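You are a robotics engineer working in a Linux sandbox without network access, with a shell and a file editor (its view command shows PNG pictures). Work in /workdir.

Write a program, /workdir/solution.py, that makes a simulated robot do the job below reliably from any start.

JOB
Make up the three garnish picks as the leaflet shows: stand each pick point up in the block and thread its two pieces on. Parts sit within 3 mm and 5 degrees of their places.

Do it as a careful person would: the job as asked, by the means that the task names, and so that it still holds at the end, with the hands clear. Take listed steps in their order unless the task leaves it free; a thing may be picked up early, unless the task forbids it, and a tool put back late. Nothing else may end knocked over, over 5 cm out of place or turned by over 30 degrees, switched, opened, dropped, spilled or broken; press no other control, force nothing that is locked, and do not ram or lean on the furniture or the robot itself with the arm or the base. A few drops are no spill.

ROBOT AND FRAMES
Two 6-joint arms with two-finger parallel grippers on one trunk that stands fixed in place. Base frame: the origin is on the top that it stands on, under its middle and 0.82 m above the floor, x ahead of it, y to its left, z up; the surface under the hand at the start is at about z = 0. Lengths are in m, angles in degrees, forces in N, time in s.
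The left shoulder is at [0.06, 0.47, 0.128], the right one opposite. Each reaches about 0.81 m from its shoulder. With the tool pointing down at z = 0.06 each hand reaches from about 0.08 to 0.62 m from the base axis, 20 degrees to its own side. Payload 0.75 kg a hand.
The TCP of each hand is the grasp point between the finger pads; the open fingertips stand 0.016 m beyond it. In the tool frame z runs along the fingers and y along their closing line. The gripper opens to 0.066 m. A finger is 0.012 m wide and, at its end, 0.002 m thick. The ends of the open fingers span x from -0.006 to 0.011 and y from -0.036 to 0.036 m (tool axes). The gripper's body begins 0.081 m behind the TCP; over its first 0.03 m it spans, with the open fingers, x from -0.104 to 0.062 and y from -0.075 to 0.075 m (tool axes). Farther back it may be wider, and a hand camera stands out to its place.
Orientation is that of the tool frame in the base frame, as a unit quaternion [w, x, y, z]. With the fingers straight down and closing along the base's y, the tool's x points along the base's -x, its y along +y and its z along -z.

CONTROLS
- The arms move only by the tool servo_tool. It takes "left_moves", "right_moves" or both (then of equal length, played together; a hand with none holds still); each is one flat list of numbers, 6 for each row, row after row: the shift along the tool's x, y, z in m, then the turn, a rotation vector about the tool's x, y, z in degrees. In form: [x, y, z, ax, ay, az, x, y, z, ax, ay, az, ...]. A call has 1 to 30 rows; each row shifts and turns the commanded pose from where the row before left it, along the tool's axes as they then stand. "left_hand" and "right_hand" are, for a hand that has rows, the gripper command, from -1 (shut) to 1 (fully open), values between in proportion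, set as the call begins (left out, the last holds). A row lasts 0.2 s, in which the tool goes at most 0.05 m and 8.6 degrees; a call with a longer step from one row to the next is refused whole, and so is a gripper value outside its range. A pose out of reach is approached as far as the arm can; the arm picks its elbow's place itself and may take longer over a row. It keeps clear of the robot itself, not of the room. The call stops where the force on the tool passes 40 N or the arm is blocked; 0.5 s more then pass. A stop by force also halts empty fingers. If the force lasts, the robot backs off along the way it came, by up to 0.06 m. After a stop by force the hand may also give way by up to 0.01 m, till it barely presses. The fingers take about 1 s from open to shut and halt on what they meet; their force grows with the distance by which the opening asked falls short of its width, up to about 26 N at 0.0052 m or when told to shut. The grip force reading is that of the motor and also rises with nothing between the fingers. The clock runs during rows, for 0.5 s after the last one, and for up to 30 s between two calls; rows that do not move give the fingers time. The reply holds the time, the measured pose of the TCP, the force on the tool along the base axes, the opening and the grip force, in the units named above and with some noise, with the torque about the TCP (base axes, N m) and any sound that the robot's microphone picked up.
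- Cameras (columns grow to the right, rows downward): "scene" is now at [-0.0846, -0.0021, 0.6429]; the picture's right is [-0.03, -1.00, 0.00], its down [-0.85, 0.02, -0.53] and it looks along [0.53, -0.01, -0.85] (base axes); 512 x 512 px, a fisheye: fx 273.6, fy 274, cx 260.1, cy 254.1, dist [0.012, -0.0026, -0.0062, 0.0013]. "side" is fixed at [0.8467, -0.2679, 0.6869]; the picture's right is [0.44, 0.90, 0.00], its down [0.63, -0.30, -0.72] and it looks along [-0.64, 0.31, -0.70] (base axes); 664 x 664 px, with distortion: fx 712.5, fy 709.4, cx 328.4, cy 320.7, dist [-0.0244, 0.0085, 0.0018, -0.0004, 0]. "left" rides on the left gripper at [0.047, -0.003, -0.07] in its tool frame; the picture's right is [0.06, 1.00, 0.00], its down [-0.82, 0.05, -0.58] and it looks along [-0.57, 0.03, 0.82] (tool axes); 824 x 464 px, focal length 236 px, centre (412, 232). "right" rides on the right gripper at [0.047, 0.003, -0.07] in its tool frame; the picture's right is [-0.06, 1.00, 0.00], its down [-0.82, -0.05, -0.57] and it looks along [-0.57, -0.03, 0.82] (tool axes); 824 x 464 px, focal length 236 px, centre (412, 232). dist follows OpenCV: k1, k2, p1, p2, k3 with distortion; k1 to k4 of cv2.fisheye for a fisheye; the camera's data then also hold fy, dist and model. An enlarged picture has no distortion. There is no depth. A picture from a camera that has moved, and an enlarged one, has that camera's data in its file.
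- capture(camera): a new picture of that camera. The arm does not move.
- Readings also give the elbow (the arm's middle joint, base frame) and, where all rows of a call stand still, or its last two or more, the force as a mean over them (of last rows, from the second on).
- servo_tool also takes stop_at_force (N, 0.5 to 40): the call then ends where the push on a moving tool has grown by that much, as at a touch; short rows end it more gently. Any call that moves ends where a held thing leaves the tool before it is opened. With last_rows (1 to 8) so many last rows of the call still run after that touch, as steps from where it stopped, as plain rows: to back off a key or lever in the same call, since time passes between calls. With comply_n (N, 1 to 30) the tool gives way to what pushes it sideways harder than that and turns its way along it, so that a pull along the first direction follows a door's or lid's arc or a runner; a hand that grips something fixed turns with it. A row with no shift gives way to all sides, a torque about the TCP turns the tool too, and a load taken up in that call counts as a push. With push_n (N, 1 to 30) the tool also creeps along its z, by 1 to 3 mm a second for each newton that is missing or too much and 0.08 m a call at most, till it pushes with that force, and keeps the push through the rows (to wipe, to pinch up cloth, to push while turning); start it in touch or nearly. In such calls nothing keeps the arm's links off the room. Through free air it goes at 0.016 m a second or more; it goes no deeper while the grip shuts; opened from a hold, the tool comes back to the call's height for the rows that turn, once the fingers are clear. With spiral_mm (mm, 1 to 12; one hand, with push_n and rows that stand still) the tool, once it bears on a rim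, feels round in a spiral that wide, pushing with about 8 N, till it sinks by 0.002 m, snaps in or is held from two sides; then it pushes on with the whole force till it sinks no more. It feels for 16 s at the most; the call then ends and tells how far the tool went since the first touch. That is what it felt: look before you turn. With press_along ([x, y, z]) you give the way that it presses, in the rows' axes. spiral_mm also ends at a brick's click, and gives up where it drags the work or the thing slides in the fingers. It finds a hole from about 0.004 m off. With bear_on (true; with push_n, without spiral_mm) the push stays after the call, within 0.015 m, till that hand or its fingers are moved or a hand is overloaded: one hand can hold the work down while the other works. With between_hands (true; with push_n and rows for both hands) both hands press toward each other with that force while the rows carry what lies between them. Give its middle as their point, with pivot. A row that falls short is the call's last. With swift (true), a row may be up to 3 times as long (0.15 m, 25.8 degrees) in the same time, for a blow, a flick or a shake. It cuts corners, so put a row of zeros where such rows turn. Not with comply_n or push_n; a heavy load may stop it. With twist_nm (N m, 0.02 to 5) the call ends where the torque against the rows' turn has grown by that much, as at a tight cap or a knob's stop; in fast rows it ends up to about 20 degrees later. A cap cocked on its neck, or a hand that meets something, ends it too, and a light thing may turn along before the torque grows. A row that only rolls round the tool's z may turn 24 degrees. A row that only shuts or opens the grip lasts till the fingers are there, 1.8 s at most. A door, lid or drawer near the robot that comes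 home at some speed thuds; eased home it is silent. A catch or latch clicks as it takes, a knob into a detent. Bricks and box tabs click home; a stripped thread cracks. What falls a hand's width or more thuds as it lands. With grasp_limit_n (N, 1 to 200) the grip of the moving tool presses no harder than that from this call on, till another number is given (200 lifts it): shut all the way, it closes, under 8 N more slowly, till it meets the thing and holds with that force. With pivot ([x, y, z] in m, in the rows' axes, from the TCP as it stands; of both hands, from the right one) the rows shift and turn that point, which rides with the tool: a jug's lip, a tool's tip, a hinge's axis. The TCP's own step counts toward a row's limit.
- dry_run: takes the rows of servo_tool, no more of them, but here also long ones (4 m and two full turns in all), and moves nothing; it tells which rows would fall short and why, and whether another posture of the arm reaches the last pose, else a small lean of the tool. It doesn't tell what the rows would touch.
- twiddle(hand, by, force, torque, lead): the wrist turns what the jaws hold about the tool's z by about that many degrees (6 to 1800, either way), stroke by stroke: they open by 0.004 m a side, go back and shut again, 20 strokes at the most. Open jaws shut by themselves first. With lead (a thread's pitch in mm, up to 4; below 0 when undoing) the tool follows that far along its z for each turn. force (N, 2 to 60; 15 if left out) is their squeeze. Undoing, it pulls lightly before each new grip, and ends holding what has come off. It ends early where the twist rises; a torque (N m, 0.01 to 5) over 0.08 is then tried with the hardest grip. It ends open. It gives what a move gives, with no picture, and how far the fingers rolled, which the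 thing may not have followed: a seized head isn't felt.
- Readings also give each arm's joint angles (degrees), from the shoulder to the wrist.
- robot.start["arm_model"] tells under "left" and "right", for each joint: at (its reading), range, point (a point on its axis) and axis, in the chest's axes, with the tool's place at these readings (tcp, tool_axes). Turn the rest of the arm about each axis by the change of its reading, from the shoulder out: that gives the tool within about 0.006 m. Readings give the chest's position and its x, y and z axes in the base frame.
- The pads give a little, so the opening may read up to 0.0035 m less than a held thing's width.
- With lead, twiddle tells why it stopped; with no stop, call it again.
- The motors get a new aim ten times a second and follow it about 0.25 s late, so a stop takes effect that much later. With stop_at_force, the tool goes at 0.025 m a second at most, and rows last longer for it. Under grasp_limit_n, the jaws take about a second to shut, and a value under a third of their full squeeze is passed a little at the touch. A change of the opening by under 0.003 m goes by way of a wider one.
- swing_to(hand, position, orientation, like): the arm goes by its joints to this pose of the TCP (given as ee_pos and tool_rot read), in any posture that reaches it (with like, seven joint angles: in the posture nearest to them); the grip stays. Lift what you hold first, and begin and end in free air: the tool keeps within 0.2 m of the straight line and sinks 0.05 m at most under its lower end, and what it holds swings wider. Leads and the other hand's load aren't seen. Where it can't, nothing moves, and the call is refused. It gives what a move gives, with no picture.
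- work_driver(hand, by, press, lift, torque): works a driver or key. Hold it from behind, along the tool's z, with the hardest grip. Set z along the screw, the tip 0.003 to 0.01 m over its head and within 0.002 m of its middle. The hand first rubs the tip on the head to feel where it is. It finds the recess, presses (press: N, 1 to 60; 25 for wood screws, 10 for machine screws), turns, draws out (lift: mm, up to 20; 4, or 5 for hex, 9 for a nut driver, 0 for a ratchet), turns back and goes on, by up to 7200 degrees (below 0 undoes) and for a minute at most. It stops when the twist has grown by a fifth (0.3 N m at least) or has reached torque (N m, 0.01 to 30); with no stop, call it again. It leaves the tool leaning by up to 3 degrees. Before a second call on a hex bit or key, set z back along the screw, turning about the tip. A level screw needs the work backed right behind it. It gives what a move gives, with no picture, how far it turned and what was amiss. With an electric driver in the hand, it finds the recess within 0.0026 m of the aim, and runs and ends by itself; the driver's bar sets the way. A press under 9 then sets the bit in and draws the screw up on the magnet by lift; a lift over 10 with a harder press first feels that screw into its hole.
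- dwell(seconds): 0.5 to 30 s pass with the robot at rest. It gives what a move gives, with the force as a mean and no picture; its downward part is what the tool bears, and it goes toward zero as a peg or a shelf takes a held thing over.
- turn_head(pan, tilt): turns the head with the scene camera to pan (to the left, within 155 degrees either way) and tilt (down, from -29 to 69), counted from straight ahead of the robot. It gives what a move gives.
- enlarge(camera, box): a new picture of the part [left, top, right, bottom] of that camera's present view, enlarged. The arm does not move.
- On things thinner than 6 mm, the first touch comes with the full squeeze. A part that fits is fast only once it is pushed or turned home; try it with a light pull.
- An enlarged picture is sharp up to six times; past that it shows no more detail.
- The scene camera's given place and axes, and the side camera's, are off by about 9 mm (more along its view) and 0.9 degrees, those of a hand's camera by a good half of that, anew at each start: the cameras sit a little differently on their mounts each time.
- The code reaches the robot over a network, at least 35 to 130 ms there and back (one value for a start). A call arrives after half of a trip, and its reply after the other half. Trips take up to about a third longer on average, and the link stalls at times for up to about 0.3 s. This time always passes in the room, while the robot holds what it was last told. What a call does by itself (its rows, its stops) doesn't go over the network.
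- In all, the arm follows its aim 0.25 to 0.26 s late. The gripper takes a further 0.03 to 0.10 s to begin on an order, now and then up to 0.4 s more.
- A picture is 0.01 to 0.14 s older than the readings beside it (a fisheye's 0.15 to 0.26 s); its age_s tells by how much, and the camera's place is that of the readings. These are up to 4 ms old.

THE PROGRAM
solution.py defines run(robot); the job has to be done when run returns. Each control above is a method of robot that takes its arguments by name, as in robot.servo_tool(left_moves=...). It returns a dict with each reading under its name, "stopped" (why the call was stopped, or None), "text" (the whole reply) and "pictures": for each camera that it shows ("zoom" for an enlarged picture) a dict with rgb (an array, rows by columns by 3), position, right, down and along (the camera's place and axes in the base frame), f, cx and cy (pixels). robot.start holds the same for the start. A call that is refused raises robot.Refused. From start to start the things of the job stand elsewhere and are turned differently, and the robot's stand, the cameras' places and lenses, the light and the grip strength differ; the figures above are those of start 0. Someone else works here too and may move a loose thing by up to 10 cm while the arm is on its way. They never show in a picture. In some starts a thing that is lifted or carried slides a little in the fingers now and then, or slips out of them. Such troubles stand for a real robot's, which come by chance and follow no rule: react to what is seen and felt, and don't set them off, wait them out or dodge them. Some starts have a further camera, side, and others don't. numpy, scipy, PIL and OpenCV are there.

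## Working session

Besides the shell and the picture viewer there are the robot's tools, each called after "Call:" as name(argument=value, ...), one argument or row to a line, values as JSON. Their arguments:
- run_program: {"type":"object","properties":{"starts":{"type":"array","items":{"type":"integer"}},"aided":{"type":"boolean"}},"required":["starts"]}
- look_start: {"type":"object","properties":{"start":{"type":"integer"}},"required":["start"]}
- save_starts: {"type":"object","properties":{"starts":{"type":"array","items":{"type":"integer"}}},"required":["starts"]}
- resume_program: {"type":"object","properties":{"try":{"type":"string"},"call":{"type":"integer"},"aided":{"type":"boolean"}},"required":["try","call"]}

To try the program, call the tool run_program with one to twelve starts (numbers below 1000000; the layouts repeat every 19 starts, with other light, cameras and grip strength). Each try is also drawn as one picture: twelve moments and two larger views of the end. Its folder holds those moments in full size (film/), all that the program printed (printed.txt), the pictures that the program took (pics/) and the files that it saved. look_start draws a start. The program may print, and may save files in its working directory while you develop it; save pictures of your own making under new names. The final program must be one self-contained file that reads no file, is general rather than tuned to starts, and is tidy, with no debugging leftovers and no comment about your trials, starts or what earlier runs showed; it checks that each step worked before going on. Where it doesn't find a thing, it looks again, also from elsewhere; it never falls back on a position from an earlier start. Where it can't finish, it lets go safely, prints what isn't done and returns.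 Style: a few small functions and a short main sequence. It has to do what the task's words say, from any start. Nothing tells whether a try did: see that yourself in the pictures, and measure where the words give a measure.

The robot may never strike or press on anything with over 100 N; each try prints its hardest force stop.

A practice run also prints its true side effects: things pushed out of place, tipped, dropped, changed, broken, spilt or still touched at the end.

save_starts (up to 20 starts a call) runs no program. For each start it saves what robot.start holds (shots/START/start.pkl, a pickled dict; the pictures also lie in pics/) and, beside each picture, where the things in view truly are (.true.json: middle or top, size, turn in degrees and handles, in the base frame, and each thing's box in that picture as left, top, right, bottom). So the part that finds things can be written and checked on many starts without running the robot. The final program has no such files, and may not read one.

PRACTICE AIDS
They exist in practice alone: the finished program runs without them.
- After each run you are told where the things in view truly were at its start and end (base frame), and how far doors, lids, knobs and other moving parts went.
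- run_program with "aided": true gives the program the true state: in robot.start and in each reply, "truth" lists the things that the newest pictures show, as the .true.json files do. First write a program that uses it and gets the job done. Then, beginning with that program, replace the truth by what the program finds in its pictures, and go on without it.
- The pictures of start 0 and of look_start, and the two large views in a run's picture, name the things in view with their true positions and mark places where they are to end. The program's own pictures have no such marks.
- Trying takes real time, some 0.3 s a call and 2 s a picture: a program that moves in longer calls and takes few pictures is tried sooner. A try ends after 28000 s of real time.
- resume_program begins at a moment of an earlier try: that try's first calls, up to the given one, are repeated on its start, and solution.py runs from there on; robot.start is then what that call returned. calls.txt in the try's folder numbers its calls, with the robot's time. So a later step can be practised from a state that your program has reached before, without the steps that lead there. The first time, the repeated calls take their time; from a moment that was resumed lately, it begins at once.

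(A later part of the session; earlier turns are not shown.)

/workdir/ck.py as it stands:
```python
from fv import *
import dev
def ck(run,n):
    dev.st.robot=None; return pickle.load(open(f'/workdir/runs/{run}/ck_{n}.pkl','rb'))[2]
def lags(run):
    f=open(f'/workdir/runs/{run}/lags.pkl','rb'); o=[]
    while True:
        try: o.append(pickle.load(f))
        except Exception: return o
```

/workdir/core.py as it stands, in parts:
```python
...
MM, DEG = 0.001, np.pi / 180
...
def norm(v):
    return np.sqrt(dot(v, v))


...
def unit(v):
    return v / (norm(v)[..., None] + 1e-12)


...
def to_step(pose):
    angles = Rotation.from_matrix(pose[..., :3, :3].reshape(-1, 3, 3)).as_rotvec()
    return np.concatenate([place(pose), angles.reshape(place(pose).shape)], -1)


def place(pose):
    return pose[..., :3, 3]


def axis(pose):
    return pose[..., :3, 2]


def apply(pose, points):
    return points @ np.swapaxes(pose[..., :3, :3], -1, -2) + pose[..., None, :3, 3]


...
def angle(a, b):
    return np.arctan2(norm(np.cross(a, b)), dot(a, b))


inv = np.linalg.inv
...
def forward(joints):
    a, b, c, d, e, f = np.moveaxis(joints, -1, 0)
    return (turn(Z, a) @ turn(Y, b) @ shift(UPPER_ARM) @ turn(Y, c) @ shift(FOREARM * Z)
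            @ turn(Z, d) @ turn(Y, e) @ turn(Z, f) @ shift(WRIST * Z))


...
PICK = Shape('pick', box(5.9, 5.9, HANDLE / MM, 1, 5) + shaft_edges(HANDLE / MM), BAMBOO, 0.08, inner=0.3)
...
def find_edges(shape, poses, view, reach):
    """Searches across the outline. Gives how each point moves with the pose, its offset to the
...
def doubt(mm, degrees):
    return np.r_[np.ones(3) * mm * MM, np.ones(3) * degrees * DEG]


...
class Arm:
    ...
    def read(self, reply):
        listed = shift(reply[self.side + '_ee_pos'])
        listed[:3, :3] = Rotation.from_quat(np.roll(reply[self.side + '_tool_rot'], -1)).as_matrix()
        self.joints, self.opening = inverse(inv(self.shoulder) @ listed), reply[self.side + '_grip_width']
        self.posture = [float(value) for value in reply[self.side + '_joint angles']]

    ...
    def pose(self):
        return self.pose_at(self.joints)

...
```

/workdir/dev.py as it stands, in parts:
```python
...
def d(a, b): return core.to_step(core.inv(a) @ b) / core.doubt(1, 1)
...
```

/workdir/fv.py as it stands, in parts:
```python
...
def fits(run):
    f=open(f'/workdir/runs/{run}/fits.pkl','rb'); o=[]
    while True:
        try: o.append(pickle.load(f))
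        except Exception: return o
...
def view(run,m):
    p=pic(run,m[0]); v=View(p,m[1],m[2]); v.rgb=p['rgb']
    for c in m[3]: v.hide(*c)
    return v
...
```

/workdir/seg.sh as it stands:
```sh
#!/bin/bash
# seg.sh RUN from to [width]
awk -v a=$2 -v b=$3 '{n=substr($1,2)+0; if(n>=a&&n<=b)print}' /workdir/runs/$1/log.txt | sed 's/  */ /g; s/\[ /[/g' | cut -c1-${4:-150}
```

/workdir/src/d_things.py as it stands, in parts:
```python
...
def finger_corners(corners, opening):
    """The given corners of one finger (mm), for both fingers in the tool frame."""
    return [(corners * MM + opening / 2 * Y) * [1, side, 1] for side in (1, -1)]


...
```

View /workdir/v/m.png

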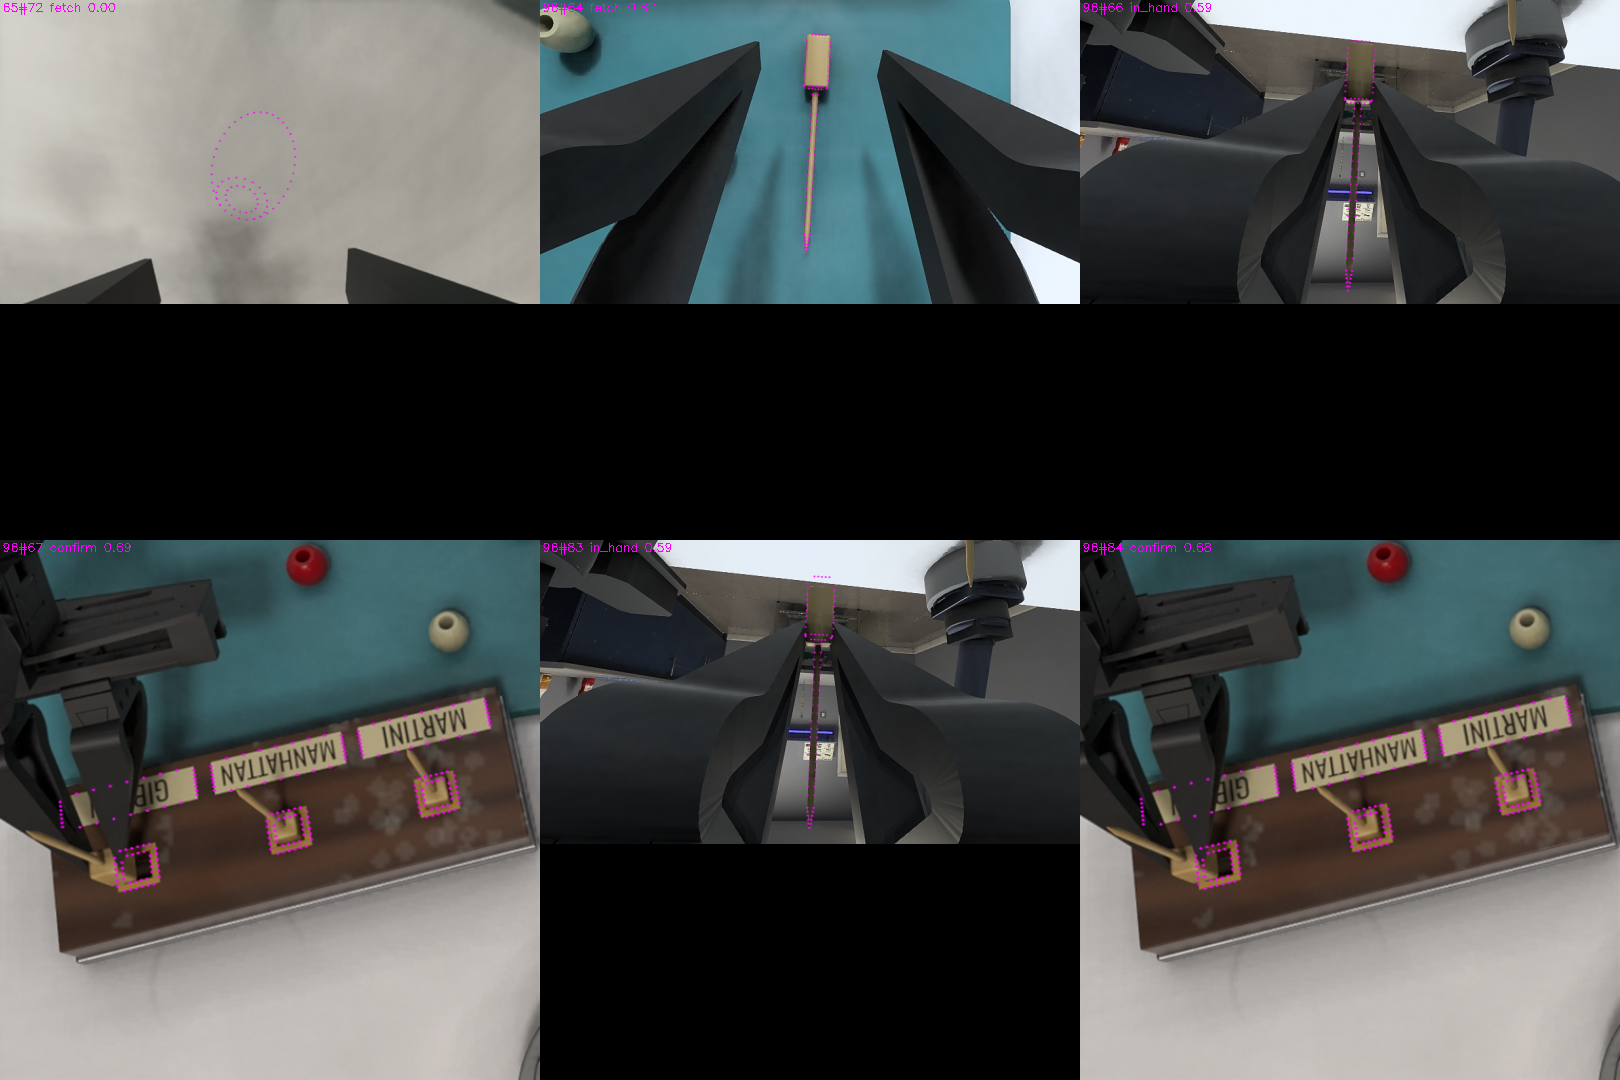

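```bash
cd /workdir && grep " cal " runs/025_start65/log.txt | cut -c1-220; python - <<'EOF'
from fv import *
F=fits('025_start65')
for i,f in enumerate(F[:50]):
    if 'learn' in f[1]: print(i,f[0],f[2][0][0],'%.2f'%f[-1][1],place(f[-1][0]).round(4),(to_step(f[-1][0])[3:]/DEG).round(1))
EOF
cat > t21.py <<'EOF'
from fv import *
def share(sh,v,T):
    s,o,st,l,step=find_edges(sh,T[None],v,0); return (l*st/(1+(o/step)**4)).sum()/max(l.sum(),.25*norm(sh.tangents).sum())
for r in sorted(glob.glob('runs/02[235]*')):
    run=r[5:]; F=fits(run); o=[]
    for i,f in enumerate(F):
        if f[0]=='pick' and 'in_hand' in f[1] and 'fetch' not in F[i-1][1]:
            v=view(run,f[2][0]); d=to_step(inv(f[3][0])@f[-1][0])/doubt(1,1)
            if norm(d[:2])>.7 or norm(d[3:5])>1: o.append('#%d %.1f,%.1f,%.1f/%.1f %.2f>%.2f'%(i,*d[:3],norm(d[3:5]),share(PICK,v,f[3][0]),share(PICK,v,f[-1][0])))
    if o: print(run[9:],*o,sep=' | ')
EOF
python t21.py
```

```text
[49 79] cal [0.4  0.37 0.86 0.54 0.49 0.68 0.25 0.88] [11.55  7.04 -2.45 -0.1   0.3  -0.02] [-0.13 -0.17 -0.6  -0.32  1.04 -2.98]
[51 85] cal [0.36 0.39 0.84 0.53 0.5  0.71 0.36 0.87 0.44] [11.6   7.11 -2.45 -0.11  0.29 -0.02] [-0.13 -0.17 -0.6  -0.32  1.04 -2.99]
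[81 159] cal [2.46 3.14 1.98 1.67 1.6  2.23 1.67 2.49] [-45.13 -28.36  -0.84  -0.57   0.38   0.13] [ 0.91 -0.51 -0.17 -5.34  1.61  2.16]
[83 166] cal [2.44 3.22 2.16 1.18 1.8  2.13 1.71 2.55 1.48] [-45.16 -28.45  -0.88  -0.57   0.4    0.14] [ 0.92 -0.46 -0.23 -5.35  1.64  2.17]
1 fingers 14 0.96 [ 0.  0. -0.] [ 0.3  0.2 -0. ]
20 block 33 0.95 [ 0.29 -0.08  0.05] [-0.3 -1.6 34.6]
21 block 35 0.95 [ 0.29 -0.07  0.04] [ 0.5 -0.5 37.6]
22 block 37 0.97 [ 0.29 -0.07  0.05] [-0.2 -0.4 37.5]
23 block 39 0.98 [ 0.29 -0.07  0.05] [-0.2 -0.2 37.4]
24 block 41 0.97 [ 0.29 -0.07  0.05] [-0.2 -0.1 37.5]
25 block 43 0.91 [ 0.29 -0.07  0.05] [-0.2 -0.1 37.4]
26 block 47 0.86 [ 0.29 -0.07  0.05] [-0.3 -0.1 37.5]
27 block 49 0.97 [ 0.29 -0.07  0.05] [-0.1 -0.2 37.4]
28 block 51 0.93 [ 0.29 -0.07  0.05] [-0.2 -0.1 37.4]
29 block 55 0.88 [ 0.29 -0.07  0.05] [-0.2 -0.1 37.4]
30 fingers 56 0.92 [ 0.   -0.   -0.01] [-0.4 -0.   0.2]
34 block 65 0.09 [ 0.29 -0.08  0.06] [-0.2 -1.6 38.2]
35 block 65 0.65 [ 0.33 -0.03  0.05] [ 4.4  2.1 38.1]
36 block 67 0.57 [ 0.3  -0.08  0.04] [-0.1 -0.4 36.9]
37 block 70 0.84 [ 0.29 -0.07  0.05] [ 0.1  0.2 37. ]
38 block 72 0.76 [ 0.29 -0.07  0.05] [ 0.2 -0.1 37.6]
39 block 74 0.51 [ 0.29 -0.07  0.05] [-0.   0.  37.6]
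40 block 77 0.60 [ 0.29 -0.07  0.05] [-0.1 -0.  37.3]
41 block 79 0.84 [ 0.3  -0.07  0.05] [-0.4 -0.4 37.2]
42 block 81 0.59 [ 0.29 -0.07  0.05] [-0.5 -0.4 37.4]
43 block 83 0.62 [ 0.29 -0.07  0.05] [-0.1 -0.3 37.4]
44 block 87 0.88 [ 0.29 -0.07  0.05] [-0.2 -0.1 37.4]
22 | #50 -1.0,-1.0,0.1/0.5 0.13>0.58 | #58 -0.3,-0.8,0.2/0.5 0.18>0.65
23 | #49 -0.5,-1.8,0.5/0.8 0.08>0.64 | #57 -0.5,-1.5,0.8/0.3 0.17>0.74
24 | #59 0.8,-0.3,1.1/0.2 0.39>0.64 | #67 1.6,-0.4,0.9/0.3 0.07>0.55
26 | #63 0.6,0.7,-0.1/0.5 0.14>0.54
27 | #50 0.5,-0.6,1.0/0.9 0.11>0.52 | #58 0.2,-0.9,0.6/0.9 0.06>0.72
28 | #65 0.5,-0.6,-0.8/0.2 0.22>0.54
33 | #51 0.3,1.4,-0.1/0.4 0.08>0.64 | #59 0.4,1.2,-0.2/0.7 0.06>0.65 | #67 -0.2,1.5,-0.5/0.3 0.03>0.62
36 | #59 0.7,-0.2,-0.2/0.1 0.45>0.81
37 | #50 -0.3,-1.4,0.0/0.6 0.08>0.61 | #58 -0.5,-1.1,0.2/0.3 0.17>0.66 | #66 -0.4,-1.4,0.4/0.3 0.05>0.60
38 | #50 0.7,-0.4,-0.1/0.4 0.11>0.70 | #58 -0.5,-0.6,0.1/0.4 0.05>0.68
40 | #72 -0.9,0.3,-0.9/0.3 0.42>0.69 | #80 -0.3,-0.7,-0.4/0.1 0.05>0.65
44 | #49 -1.9,-0.2,-0.3/0.1 0.44>0.56 | #57 -1.8,-0.3,-0.1/0.6 0.27>0.38
45 | #70 0.0,-0.7,-0.4/0.1 0.15>0.50
48 | #63 0.8,-0.0,-0.3/0.3 0.63>0.75
50 | #65 -0.7,0.3,-0.3/0.0 0.44>0.60 | #79 0.3,1.0,0.2/0.7 0.13>0.65
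51 | #67 0.8,0.1,0.1/0.4 0.44>0.84
54 | #62 -0.2,1.0,0.6/0.2 0.04>0.66 | #70 0.3,1.0,0.1/0.3 0.09>0.60
56 | #51 -0.5,-1.3,-0.7/0.1 0.03>0.60 | #59 -0.1,-1.1,0.1/0.1 0.19>0.56 | #67 -0.4,-1.2,-0.1/0.1 0.10>0.55
58 | #50 -1.0,0.1,-0.3/0.4 0.50>0.57 | #58 -0.8,0.1,-0.6/0.4 0.42>0.63
60 | #58 0.5,1.2,-0.6/0.3 0.06>0.73 | #66 -0.2,0.9,0.3/0.1 0.09>0.68
61 | #66 -1.1,-0.2,0.0/0.5 0.31>0.72
62 | #49 -1.0,-1.3,-0.6/0.1 0.05>0.51 | #57 -1.4,-0.9,-1.3/0.4 0.05>0.44 | #65 -0.8,-0.8,-2.0/0.8 0.04>0.53
65 | #58 -0.5,-1.4,-1.2/0.4 0.05>0.62 | #66 -0.9,-1.4,0.3/0.5 0.09>0.57
66 | #66 0.2,-0.9,0.6/0.2 0.10>0.60
68 | #50 1.1,0.2,-1.0/0.8 0.19>0.79
71 | #51 -0.4,-1.0,0.7/0.2 0.11>0.73 | #59 0.3,-0.8,0.6/0.2 0.07>0.65
72 | #49 0.0,-1.0,-1.6/0.1 0.16>0.59 | #57 -0.7,-0.1,0.4/0.1 0.73>0.81
77 | #50 -0.7,0.2,-0.1/0.1 0.46>0.60 | #66 -0.8,-0.1,-0.3/0.2 0.54>0.64
81 | #50 -0.4,-1.2,0.2/0.4 0.13>0.62 | #58 -0.7,-1.1,0.1/0.1 0.04>0.58 | #66 0.2,-0.9,0.1/0.2 0.08>0.67
96 | #50 0.6,-0.7,1.4/0.3 0.04>0.63 | #58 0.8,-0.7,1.0/0.4 0.04>0.60 | #66 -0.9,-0.5,0.6/0.1 0.12>0.59 | #83 -0.2,-1.4,-1.7/0.5 0.03>0.59 | #100 0.4,-0.9,0.6/0.2 0.04>0.58 | #128 -1.0,-0.9,-0.4/0.2 0.03>0.58 | #145 0.3,-0.8,1.1/0.3 0.08>0.62 | #162 0.4,-0.8,2.6/0.4 0.08>0.62
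```

```bash
cd /workdir && cat > t21.py <<'EOF'
from fv import *
def share(sh,v,T):
    s,o,st,l,step=find_edges(sh,T[None],v,0); return (l*st/(1+(o/step)**4)).sum()/max(l.sum(),.25*norm(sh.tangents).sum())
def pairs(pat='runs/02[235]*'):
  for r in sorted(glob.glob(pat)):
    run=r[5:]; F=fits(run); first=None
    for i,f in enumerate(F):
        if f[0]=='pick' and 'in_hand' in f[1]:
            if 'fetch' in F[i-1][1]: first=f
            else: yield run,i,first,f
def diff(old,new,v):
    ray=unit(place(old-v.pose)); side=unit(np.cross(axis(old),ray)); out=np.cross(side,axis(old)); e=place(new-old)*1e3
    return np.array([e@out,e@side,e@axis(old),angle(axis(old),axis(new))/DEG])
if __name__=='__main__':
  A=[]
  for run,i,a,f in pairs():
    v=view(run,f[2][0]); old=v.pose@inv(a[2][0][1])@a[-1][0]; d=diff(old,f[-1][0],v); A.append(d)
    if norm(d[:2])>.9 or d[3]>1: print(run[9:],'#%d %.1f,%.1f,%.1f/%.1f %.2f>%.2f'%(i,*d,share(PICK,v,old),share(PICK,v,f[-1][0])))
  print(len(A),np.mean(A,0).round(2),np.std(A,0).round(2))
EOF
python t21.py; python fv.py 025_start65 -f -s540 34 35 36 37 39 41
```

```text
40 #83 -1.0,-0.0,0.4/0.1 0.72>0.70
96 #50 -1.0,0.0,0.4/0.5 0.59>0.63
96 #66 -2.2,0.1,-0.0/0.3 0.60>0.59
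96 #83 -4.0,0.0,-2.6/0.3 0.31>0.59
96 #100 -5.2,-0.2,-3.0/0.7 0.21>0.58
96 #128 -2.5,0.1,-1.3/0.1 0.56>0.58
96 #145 -3.6,-0.0,-0.9/0.3 0.42>0.62
96 #162 -4.7,-0.1,0.8/0.9 0.29>0.62
111 [-0.24 -0.   -0.13  0.35] [0.95 0.08 0.57 0.24]
```

View /workdir/v/m.png

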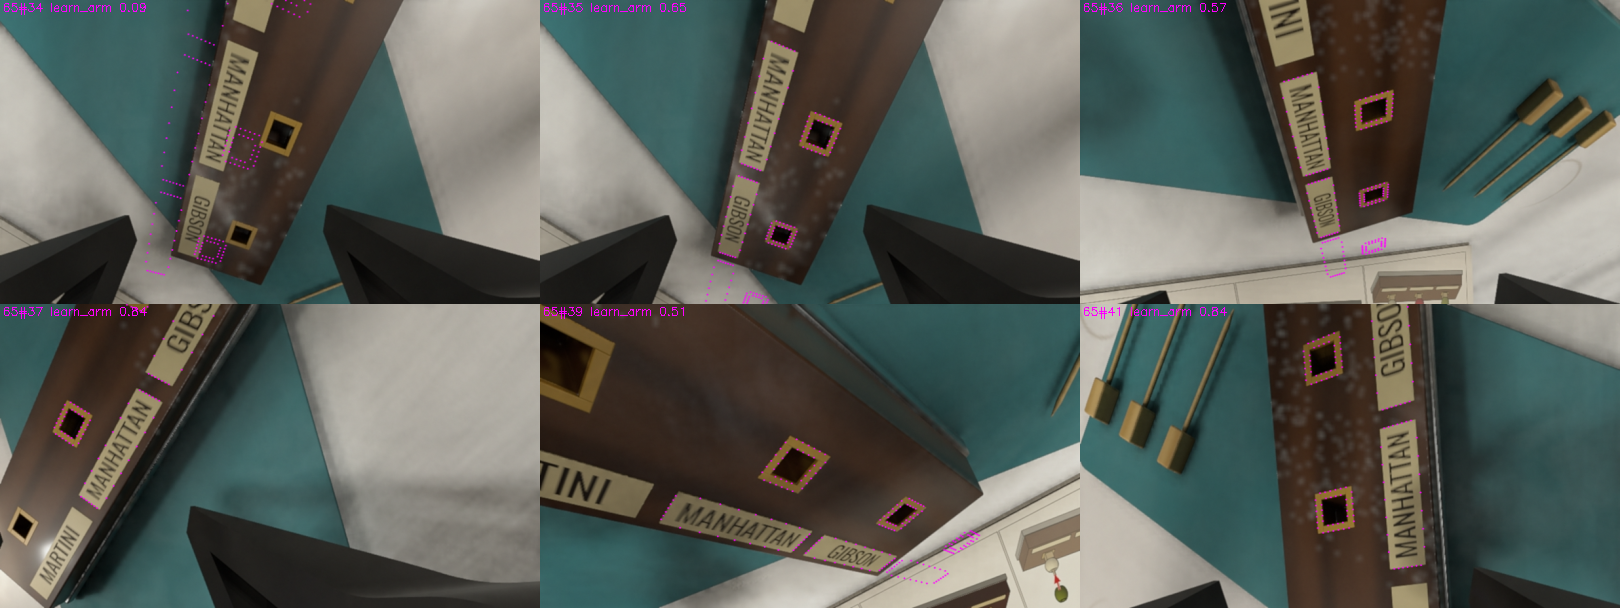

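```bash
cd /workdir && cat dry.py; ./seg.sh 025_start96 268 330 110 | grep -v "identify\|not where" | head -30; ./seg.sh 025_start77 360 398 110 | grep -v "identify\|not where"; python - <<'EOF'
from ck import *
np.set_printoptions(precision=1,suppress=True,linewidth=200)
for r,a,b in (('025_start96',268,284),('025_start96',305,327),('025_start77',376,395)):
  for l in lags(r):
    if a<=l[0]<=b: print(r[9:],l[0],l[1],l[2][1]/DEG,(l[4]-l[2][1])/DEG)
EOF
```

```text
from fv import *
import re
D=sum((pickle.load(open(f,'rb')) for f in glob.glob('runs/021*/dry.pkl')),[])
Q=[];S=[];B=[]
for side,path,r in D:
    t=r['text']
    if t.startswith('every'): bad=False
    elif "robot's body" in t and re.search(r'14 \(',t): bad=True
    else: continue
    Q.append(path[-1]);S.append(.47 if side=='left' else -.47);B.append(bad)
Q,S,B=map(np.array,(Q,S,B)); print(len(B),B.sum())
T=forward(Q); sides=[np.c_[s,FINGER_BALLS[:,3]*MM] for s in finger_corners(FINGER_BALLS[:,:3],.066)]
balls=np.vstack([BODY_BALLS*MM]+sides); C=apply(T,balls[:,:3]); R=balls[:,3]
def seg(C,a,b):
    t=np.clip(dot(C-a[:,None],(b-a)[:,None])/dot(b-a,b-a)[:,None],0,1); return norm(C-a[:,None]-t[...,None]*(b-a)[:,None])
o=np.zeros((len(Q),3)); el=place(turn(Z,Q[:,0])@turn(Y,Q[:,1])@shift(.3*Z)); tr=np.c_[o[:,0]-.06,-S,o[:,0]-.128]
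F=dict(base=(seg(C,o-.128*Z,o-.028*Z)-R).min(1),sh=(norm(C)-R).min(1),up=(seg(C,o,el)-R).min(1),trunk=(seg(C,tr,tr+.6*Z)-R).min(1))
near=F['trunk']>.2
for k,m in (('base',near),('sh',near),('up',near),('trunk',F['up']>.2)):
    print(k,[ '%d:%d/%d'%(lo,(B&m&(F[k]*1e3>=lo)&(F[k]*1e3<lo+10)).sum(),(m&(F[k]*1e3>=lo)&(F[k]*1e3<lo+10)).sum()) for lo in range(10,160,10)])
q=np.array([[66.66,-18.23,150.,-16.26,64.21,141.45],[65.6,-21.37,147.01,-14.66,70.73,142.35]])*DEG; c=apply(forward(q),balls[:,:3]); o=o[:2]
print((seg(c,o-.128*Z,o-.028*Z)-R).min(1),(norm(c)-R).min(1))
o=np.zeros((len(Q),3)); dd=seg(C,o-.128*Z,o-.0*Z)-R
idx=np.where(B&near&(dd.min(1)>.075))[0]
for i in idx[np.argsort(-dd.min(1)[idx])][:26]:
    j=dd[i].argmin(); print(int(dd[i].min()*1e3),(balls[j]*1e3).astype(int),((C[i,j]+.128*Z)*1e3).astype(int),(Q[i]/DEG).astype(int))
m=near&(dd.min(1)>.06)
print([ '%d:%d/%d'%(lo,(B&m&(Q[:,2]/DEG>=lo)&(Q[:,2]/DEG<lo+5)).sum(),(m&(Q[:,2]/DEG>=lo)&(Q[:,2]/DEG<lo+5)).sum()) for lo in range(120,175,5)])
[268 530] SETBACK the pick does not go into its place
[268 530] CHECKPOINT [1, 1, 0]
[270 548] carry tilt 41 [-68.28 47.71 54.29 -21.66 40.57 -145.38]
[271 552] glide [-0.81 -0.58 1.03] [-0.13 0.23 -0.03]
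[283 573] SETBACK the left hand does not come to its place
[284 575] open 22.0 -> 22.0
[285 578] glide [-1.46 3.83 -4.47] [0.8 2.36 0.59]
[296 588] NEXT 2 left pick 0.20 [0.28 -0.21 0.02] -40
[297 596] open 40.0 -> 39.8
[300 605] fit#121 sight<fetch pick 0.68 [1.04 -0.44 0.18 -0.35 0.1 1.27]
[301 608] open 22.0 -> 21.9
[302 610] glide [-0.95 -1.84 2.88] [-0.1 0.18 0.27]
[313 630] settle [-2.15 -0.55 -1.08] [-0.62 -0.32 0.25]
[314 633] glide [-1.01 -1.82 2.29] [-0.28 0.01 -0.11]
[326 654] SETBACK the left hand does not come to its place
[327 656] glide [-0.8 9.13 -21.19] [-0.7 -4.68 0.38]
[327 656] CHECKPOINT [1, 1, 0]
[362 730] NEXT 1 right cherry 0.23 [0.32 -0.23 0.01] 10
[363 737] open 40.0 -> 40.1
[366 744] fit#127 sight<fetch cherry 0.74 [-0.09 0.87 -1.94 1.36 -11.1 -5.37]
[366 744] fit#128 sight<fetch cherry 0.74 [-0.01 -0.1 -0.18 0.45 0.41 -42.12]
[366 744] SETBACK the cherry lies otherwise than it seemed
[366 744] CHECKPOINT [3, 2, 3]
[376 754] NEXT 1 right cherry 0.55 [0.32 -0.23 0.01] 20
[377 760] open 40.0 -> 40.1
[379 765] fit#132 sight<fetch cherry 0.64 [-0.65 0.74 -1.85 0.11 0.01 2.52]
[379 765] fit#133 sight<fetch cherry 0.64 [0.02 0.12 -0.2 0.58 -0.07 49.47]
[380 768] open 32.0 -> 32.1
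[381 770] glide [-0.36 -0.12 -0.89] [-0.13 0.03 -0.01]
[381 770] settle [-0.36 -0.12 -0.89] [-0.13 0.03 -0.01]
[382 774] glide [0.38 0.24 2.15] [-0.05 -0.23 0.01]
[394 795] SETBACK the right hand does not come to its place
[395 798] glide [1.31 -1.26 0.54] [0.21 0.18 -0.06]
[395 798] CHECKPOINT [3, 2, 3]
96 270 left [ -68.    48.3   54.2  -21.8   40.5 -144.9] [-0.3 -0.6  0.1  0.1  0.  -0.5]
96 271 left [ -68.1   51.3   56.7  -24.6   35.6 -141.4] [-0.  -0.1  0.1 -0.4 -0.1  0.3]
96 314 left [ -68.    51.6   55.1  -23.5   37.8 -143.3] [-0.1  0.3 -1.   0.1  0.8 -0.4]
96 327 left [ -68.    48.7   52.1  -20.8   43.3 -146.9] [-0.   1.8 -1.2  2.6  3.8 -1.3]
77 378 right [ 34.5  -1.2 126.8  24.9  40.9 -60. ] [-0.   0.2 -0.2 -0.3  0.1  0.2]
77 381 right [ 35.1   1.2 129.3  26.   35.  -57.9] [-0.   0.1  0.1  0.2 -0.  -0.2]
77 382 right [ 35.2   4.3 130.7  28.7  31.  -61.2] [-0.1 -0.3 -0.1  0.2  0.3 -0.2]
77 395 right [ 35.1  -1.7 127.5  23.8  39.5 -55.1] [-0.2 -0.  -0.1 -0.4  0.1  0.1]
```

```bash
cd /workdir && python dry.py | cut -c1-260 | head -34; python - <<'EOF'
from ck import *
import re,collections
C=collections.Counter()
for f in glob.glob('runs/02[35]*/log.txt'):
    L=open(f).read().splitlines()
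    for a,b in zip(L,L[1:]):
        if ' settle ' in b: C[int(b.split()[0][1:])-int(a.split()[0][1:])]+=1
print(sorted(C.items()))
sides=[np.c_[s,FINGER_BALLS[:,3]*MM] for s in finger_corners(FINGER_BALLS[:,:3],.03)]
balls=np.vstack([BODY_BALLS*MM]+sides)
for q in ([73.3,-10.4,146.7,-20.,70.1,149.2],[73.3,-6.2,148.2,-20.8,64.5,151.6],[66.66,-18.23,150.,-16.26,64.21,141.45]):
    c=apply(forward(np.array(q)*DEG),balls[:,:3])+.128*Z; d=norm(c*[1,1,0]+np.maximum(c[:,2:]-.125,0)*Z)-balls[:,3]; j=d.argmin(); print(d.min(),balls[j],c[j].round(3))
EOF
```

```text
2032 302
base ['10:5/5', '20:12/12', '30:13/13', '40:22/22', '50:36/38', '60:40/50', '70:26/48', '80:27/71', '90:33/86', '100:7/64', '110:5/82', '120:0/81', '130:0/64', '140:0/73', '150:0/59']
sh ['10:7/7', '20:20/20', '30:18/19', '40:30/36', '50:23/32', '60:33/61', '70:23/75', '80:21/57', '90:19/79', '100:17/89', '110:7/81', '120:2/64', '130:1/72', '140:0/63', '150:0/63']
up ['10:5/5', '20:21/21', '30:20/21', '40:30/36', '50:23/33', '60:29/62', '70:23/75', '80:21/58', '90:19/79', '100:17/87', '110:7/79', '120:2/67', '130:1/69', '140:0/65', '150:0/65']
trunk ['10:7/29', '20:8/33', '30:4/40', '40:4/30', '50:4/41', '60:0/46', '70:0/45', '80:0/33', '90:0/38', '100:0/36', '110:0/37', '120:0/27', '130:0/34', '140:0/26', '150:0/20']
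[0.09 0.09] [0.09 0.09]
114 [ 13  54 -50  15] [112 -63  74] [-33  -8 146 -13  60 -24]
112 [  6 -34  14   1] [86 73 51] [ 53   4 135   2  87   1]
111 [  7 -38   0   4] [ -10 -114   53] [-115    0  140   20   79   18]
110 [-1 34 14  1] [   0 -111   63] [-110    0  137   19   87 -162]
109 [ 12 -62 -94  15] [ -11 -124  112] [-109  -12  151   24   48   61]
105 [  6 -34  14   1] [ 63 -85  38] [-55  -9 144   9  73  13]
104 [-13  56 -70  16] [88 80 81] [  18    1  149   38   65 -154]
102 [-12 -62 -94  15] [-50 105 137] [132  -9 148 -36  71 144]
101 [ 50   0 -73  14] [ 11 113 145] [ 67 -22 147   6  68  19]
101 [-12  62 -94  15] [78 85 85] [ 71  -7 156 -51  50 -41]
100 [-12 -62 -94  15] [108 -40  80] [-57  -9 162  68  45  39]
99 [  7 -38   0   4] [ 63 -81  23] [-75   7 143  22  72  14]
98 [ 6 34 14  1] [92 38 11] [ 41   7 141 -17  73 -12]
98 [ 13  54 -50  15] [ 90 -68  85] [-28 -12 148 -19  61 -35]
98 [-12 -62 -94  15] [ 91 -66 101] [-64 -18 159  45  42  67]
97 [ 12  62 -94  15] [103 -45  90] [ -53    2  154   58   74 -158]
97 [ 50   0 -73  14] [ 50  99 132] [ 47 -15 148   7  69  14]
97 [ 6 34 14  1] [ 73 -66  48] [-55  -8 143  -2  79  -3]
96 [ 12 -62 -94  15] [ 99 -50 108] [ -9 -14 154 -40  55 130]
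96 [ 50   0 -73  14] [ 64 -90 109] [-72 -20 153   5  56  24]
96 [ 12  62 -94  15] [ 70 -86 110] [-62 -19 154  14  42 -86]
96 [ 12  62 -94  15] [110 -17  76] [ -39    2  156   60   65 -157]
95 [ 13  54 -50  15] [  33 -103  144] [-81 -25 143  -9  79 -24]
95 [ 6 34 14  1] [-26  92  66] [117 -10 141 -13  83 -16]
95 [ 12 -62 -94  15] [109  -7  89] [ 30   2 156 -61  72 158]
94 [ 6 34 14  1] [ 94 -14  54] [ -9   0 138  -8  85  -7]
['120:0/78', '125:0/89', '130:0/124', '135:4/137', '140:16/171', '145:24/122', '150:41/111', '155:24/59', '160:8/25', '165:2/7', '170:0/0']
[(0, 189), (1, 198), (2, 141), (3, 52), (4, 18), (5, 4), (6, 3), (7, 1), (8, 1), (11, 1)]
0.10582163959412604 [-0.01 -0.06 -0.09  0.01] [0.03 0.12 0.14]
0.10575310105039906 [-0.01 -0.06 -0.09  0.01] [0.03 0.12 0.11]
0.09267312635609906 [-0.01 -0.06 -0.09  0.01] [0.04 0.1  0.14]
```

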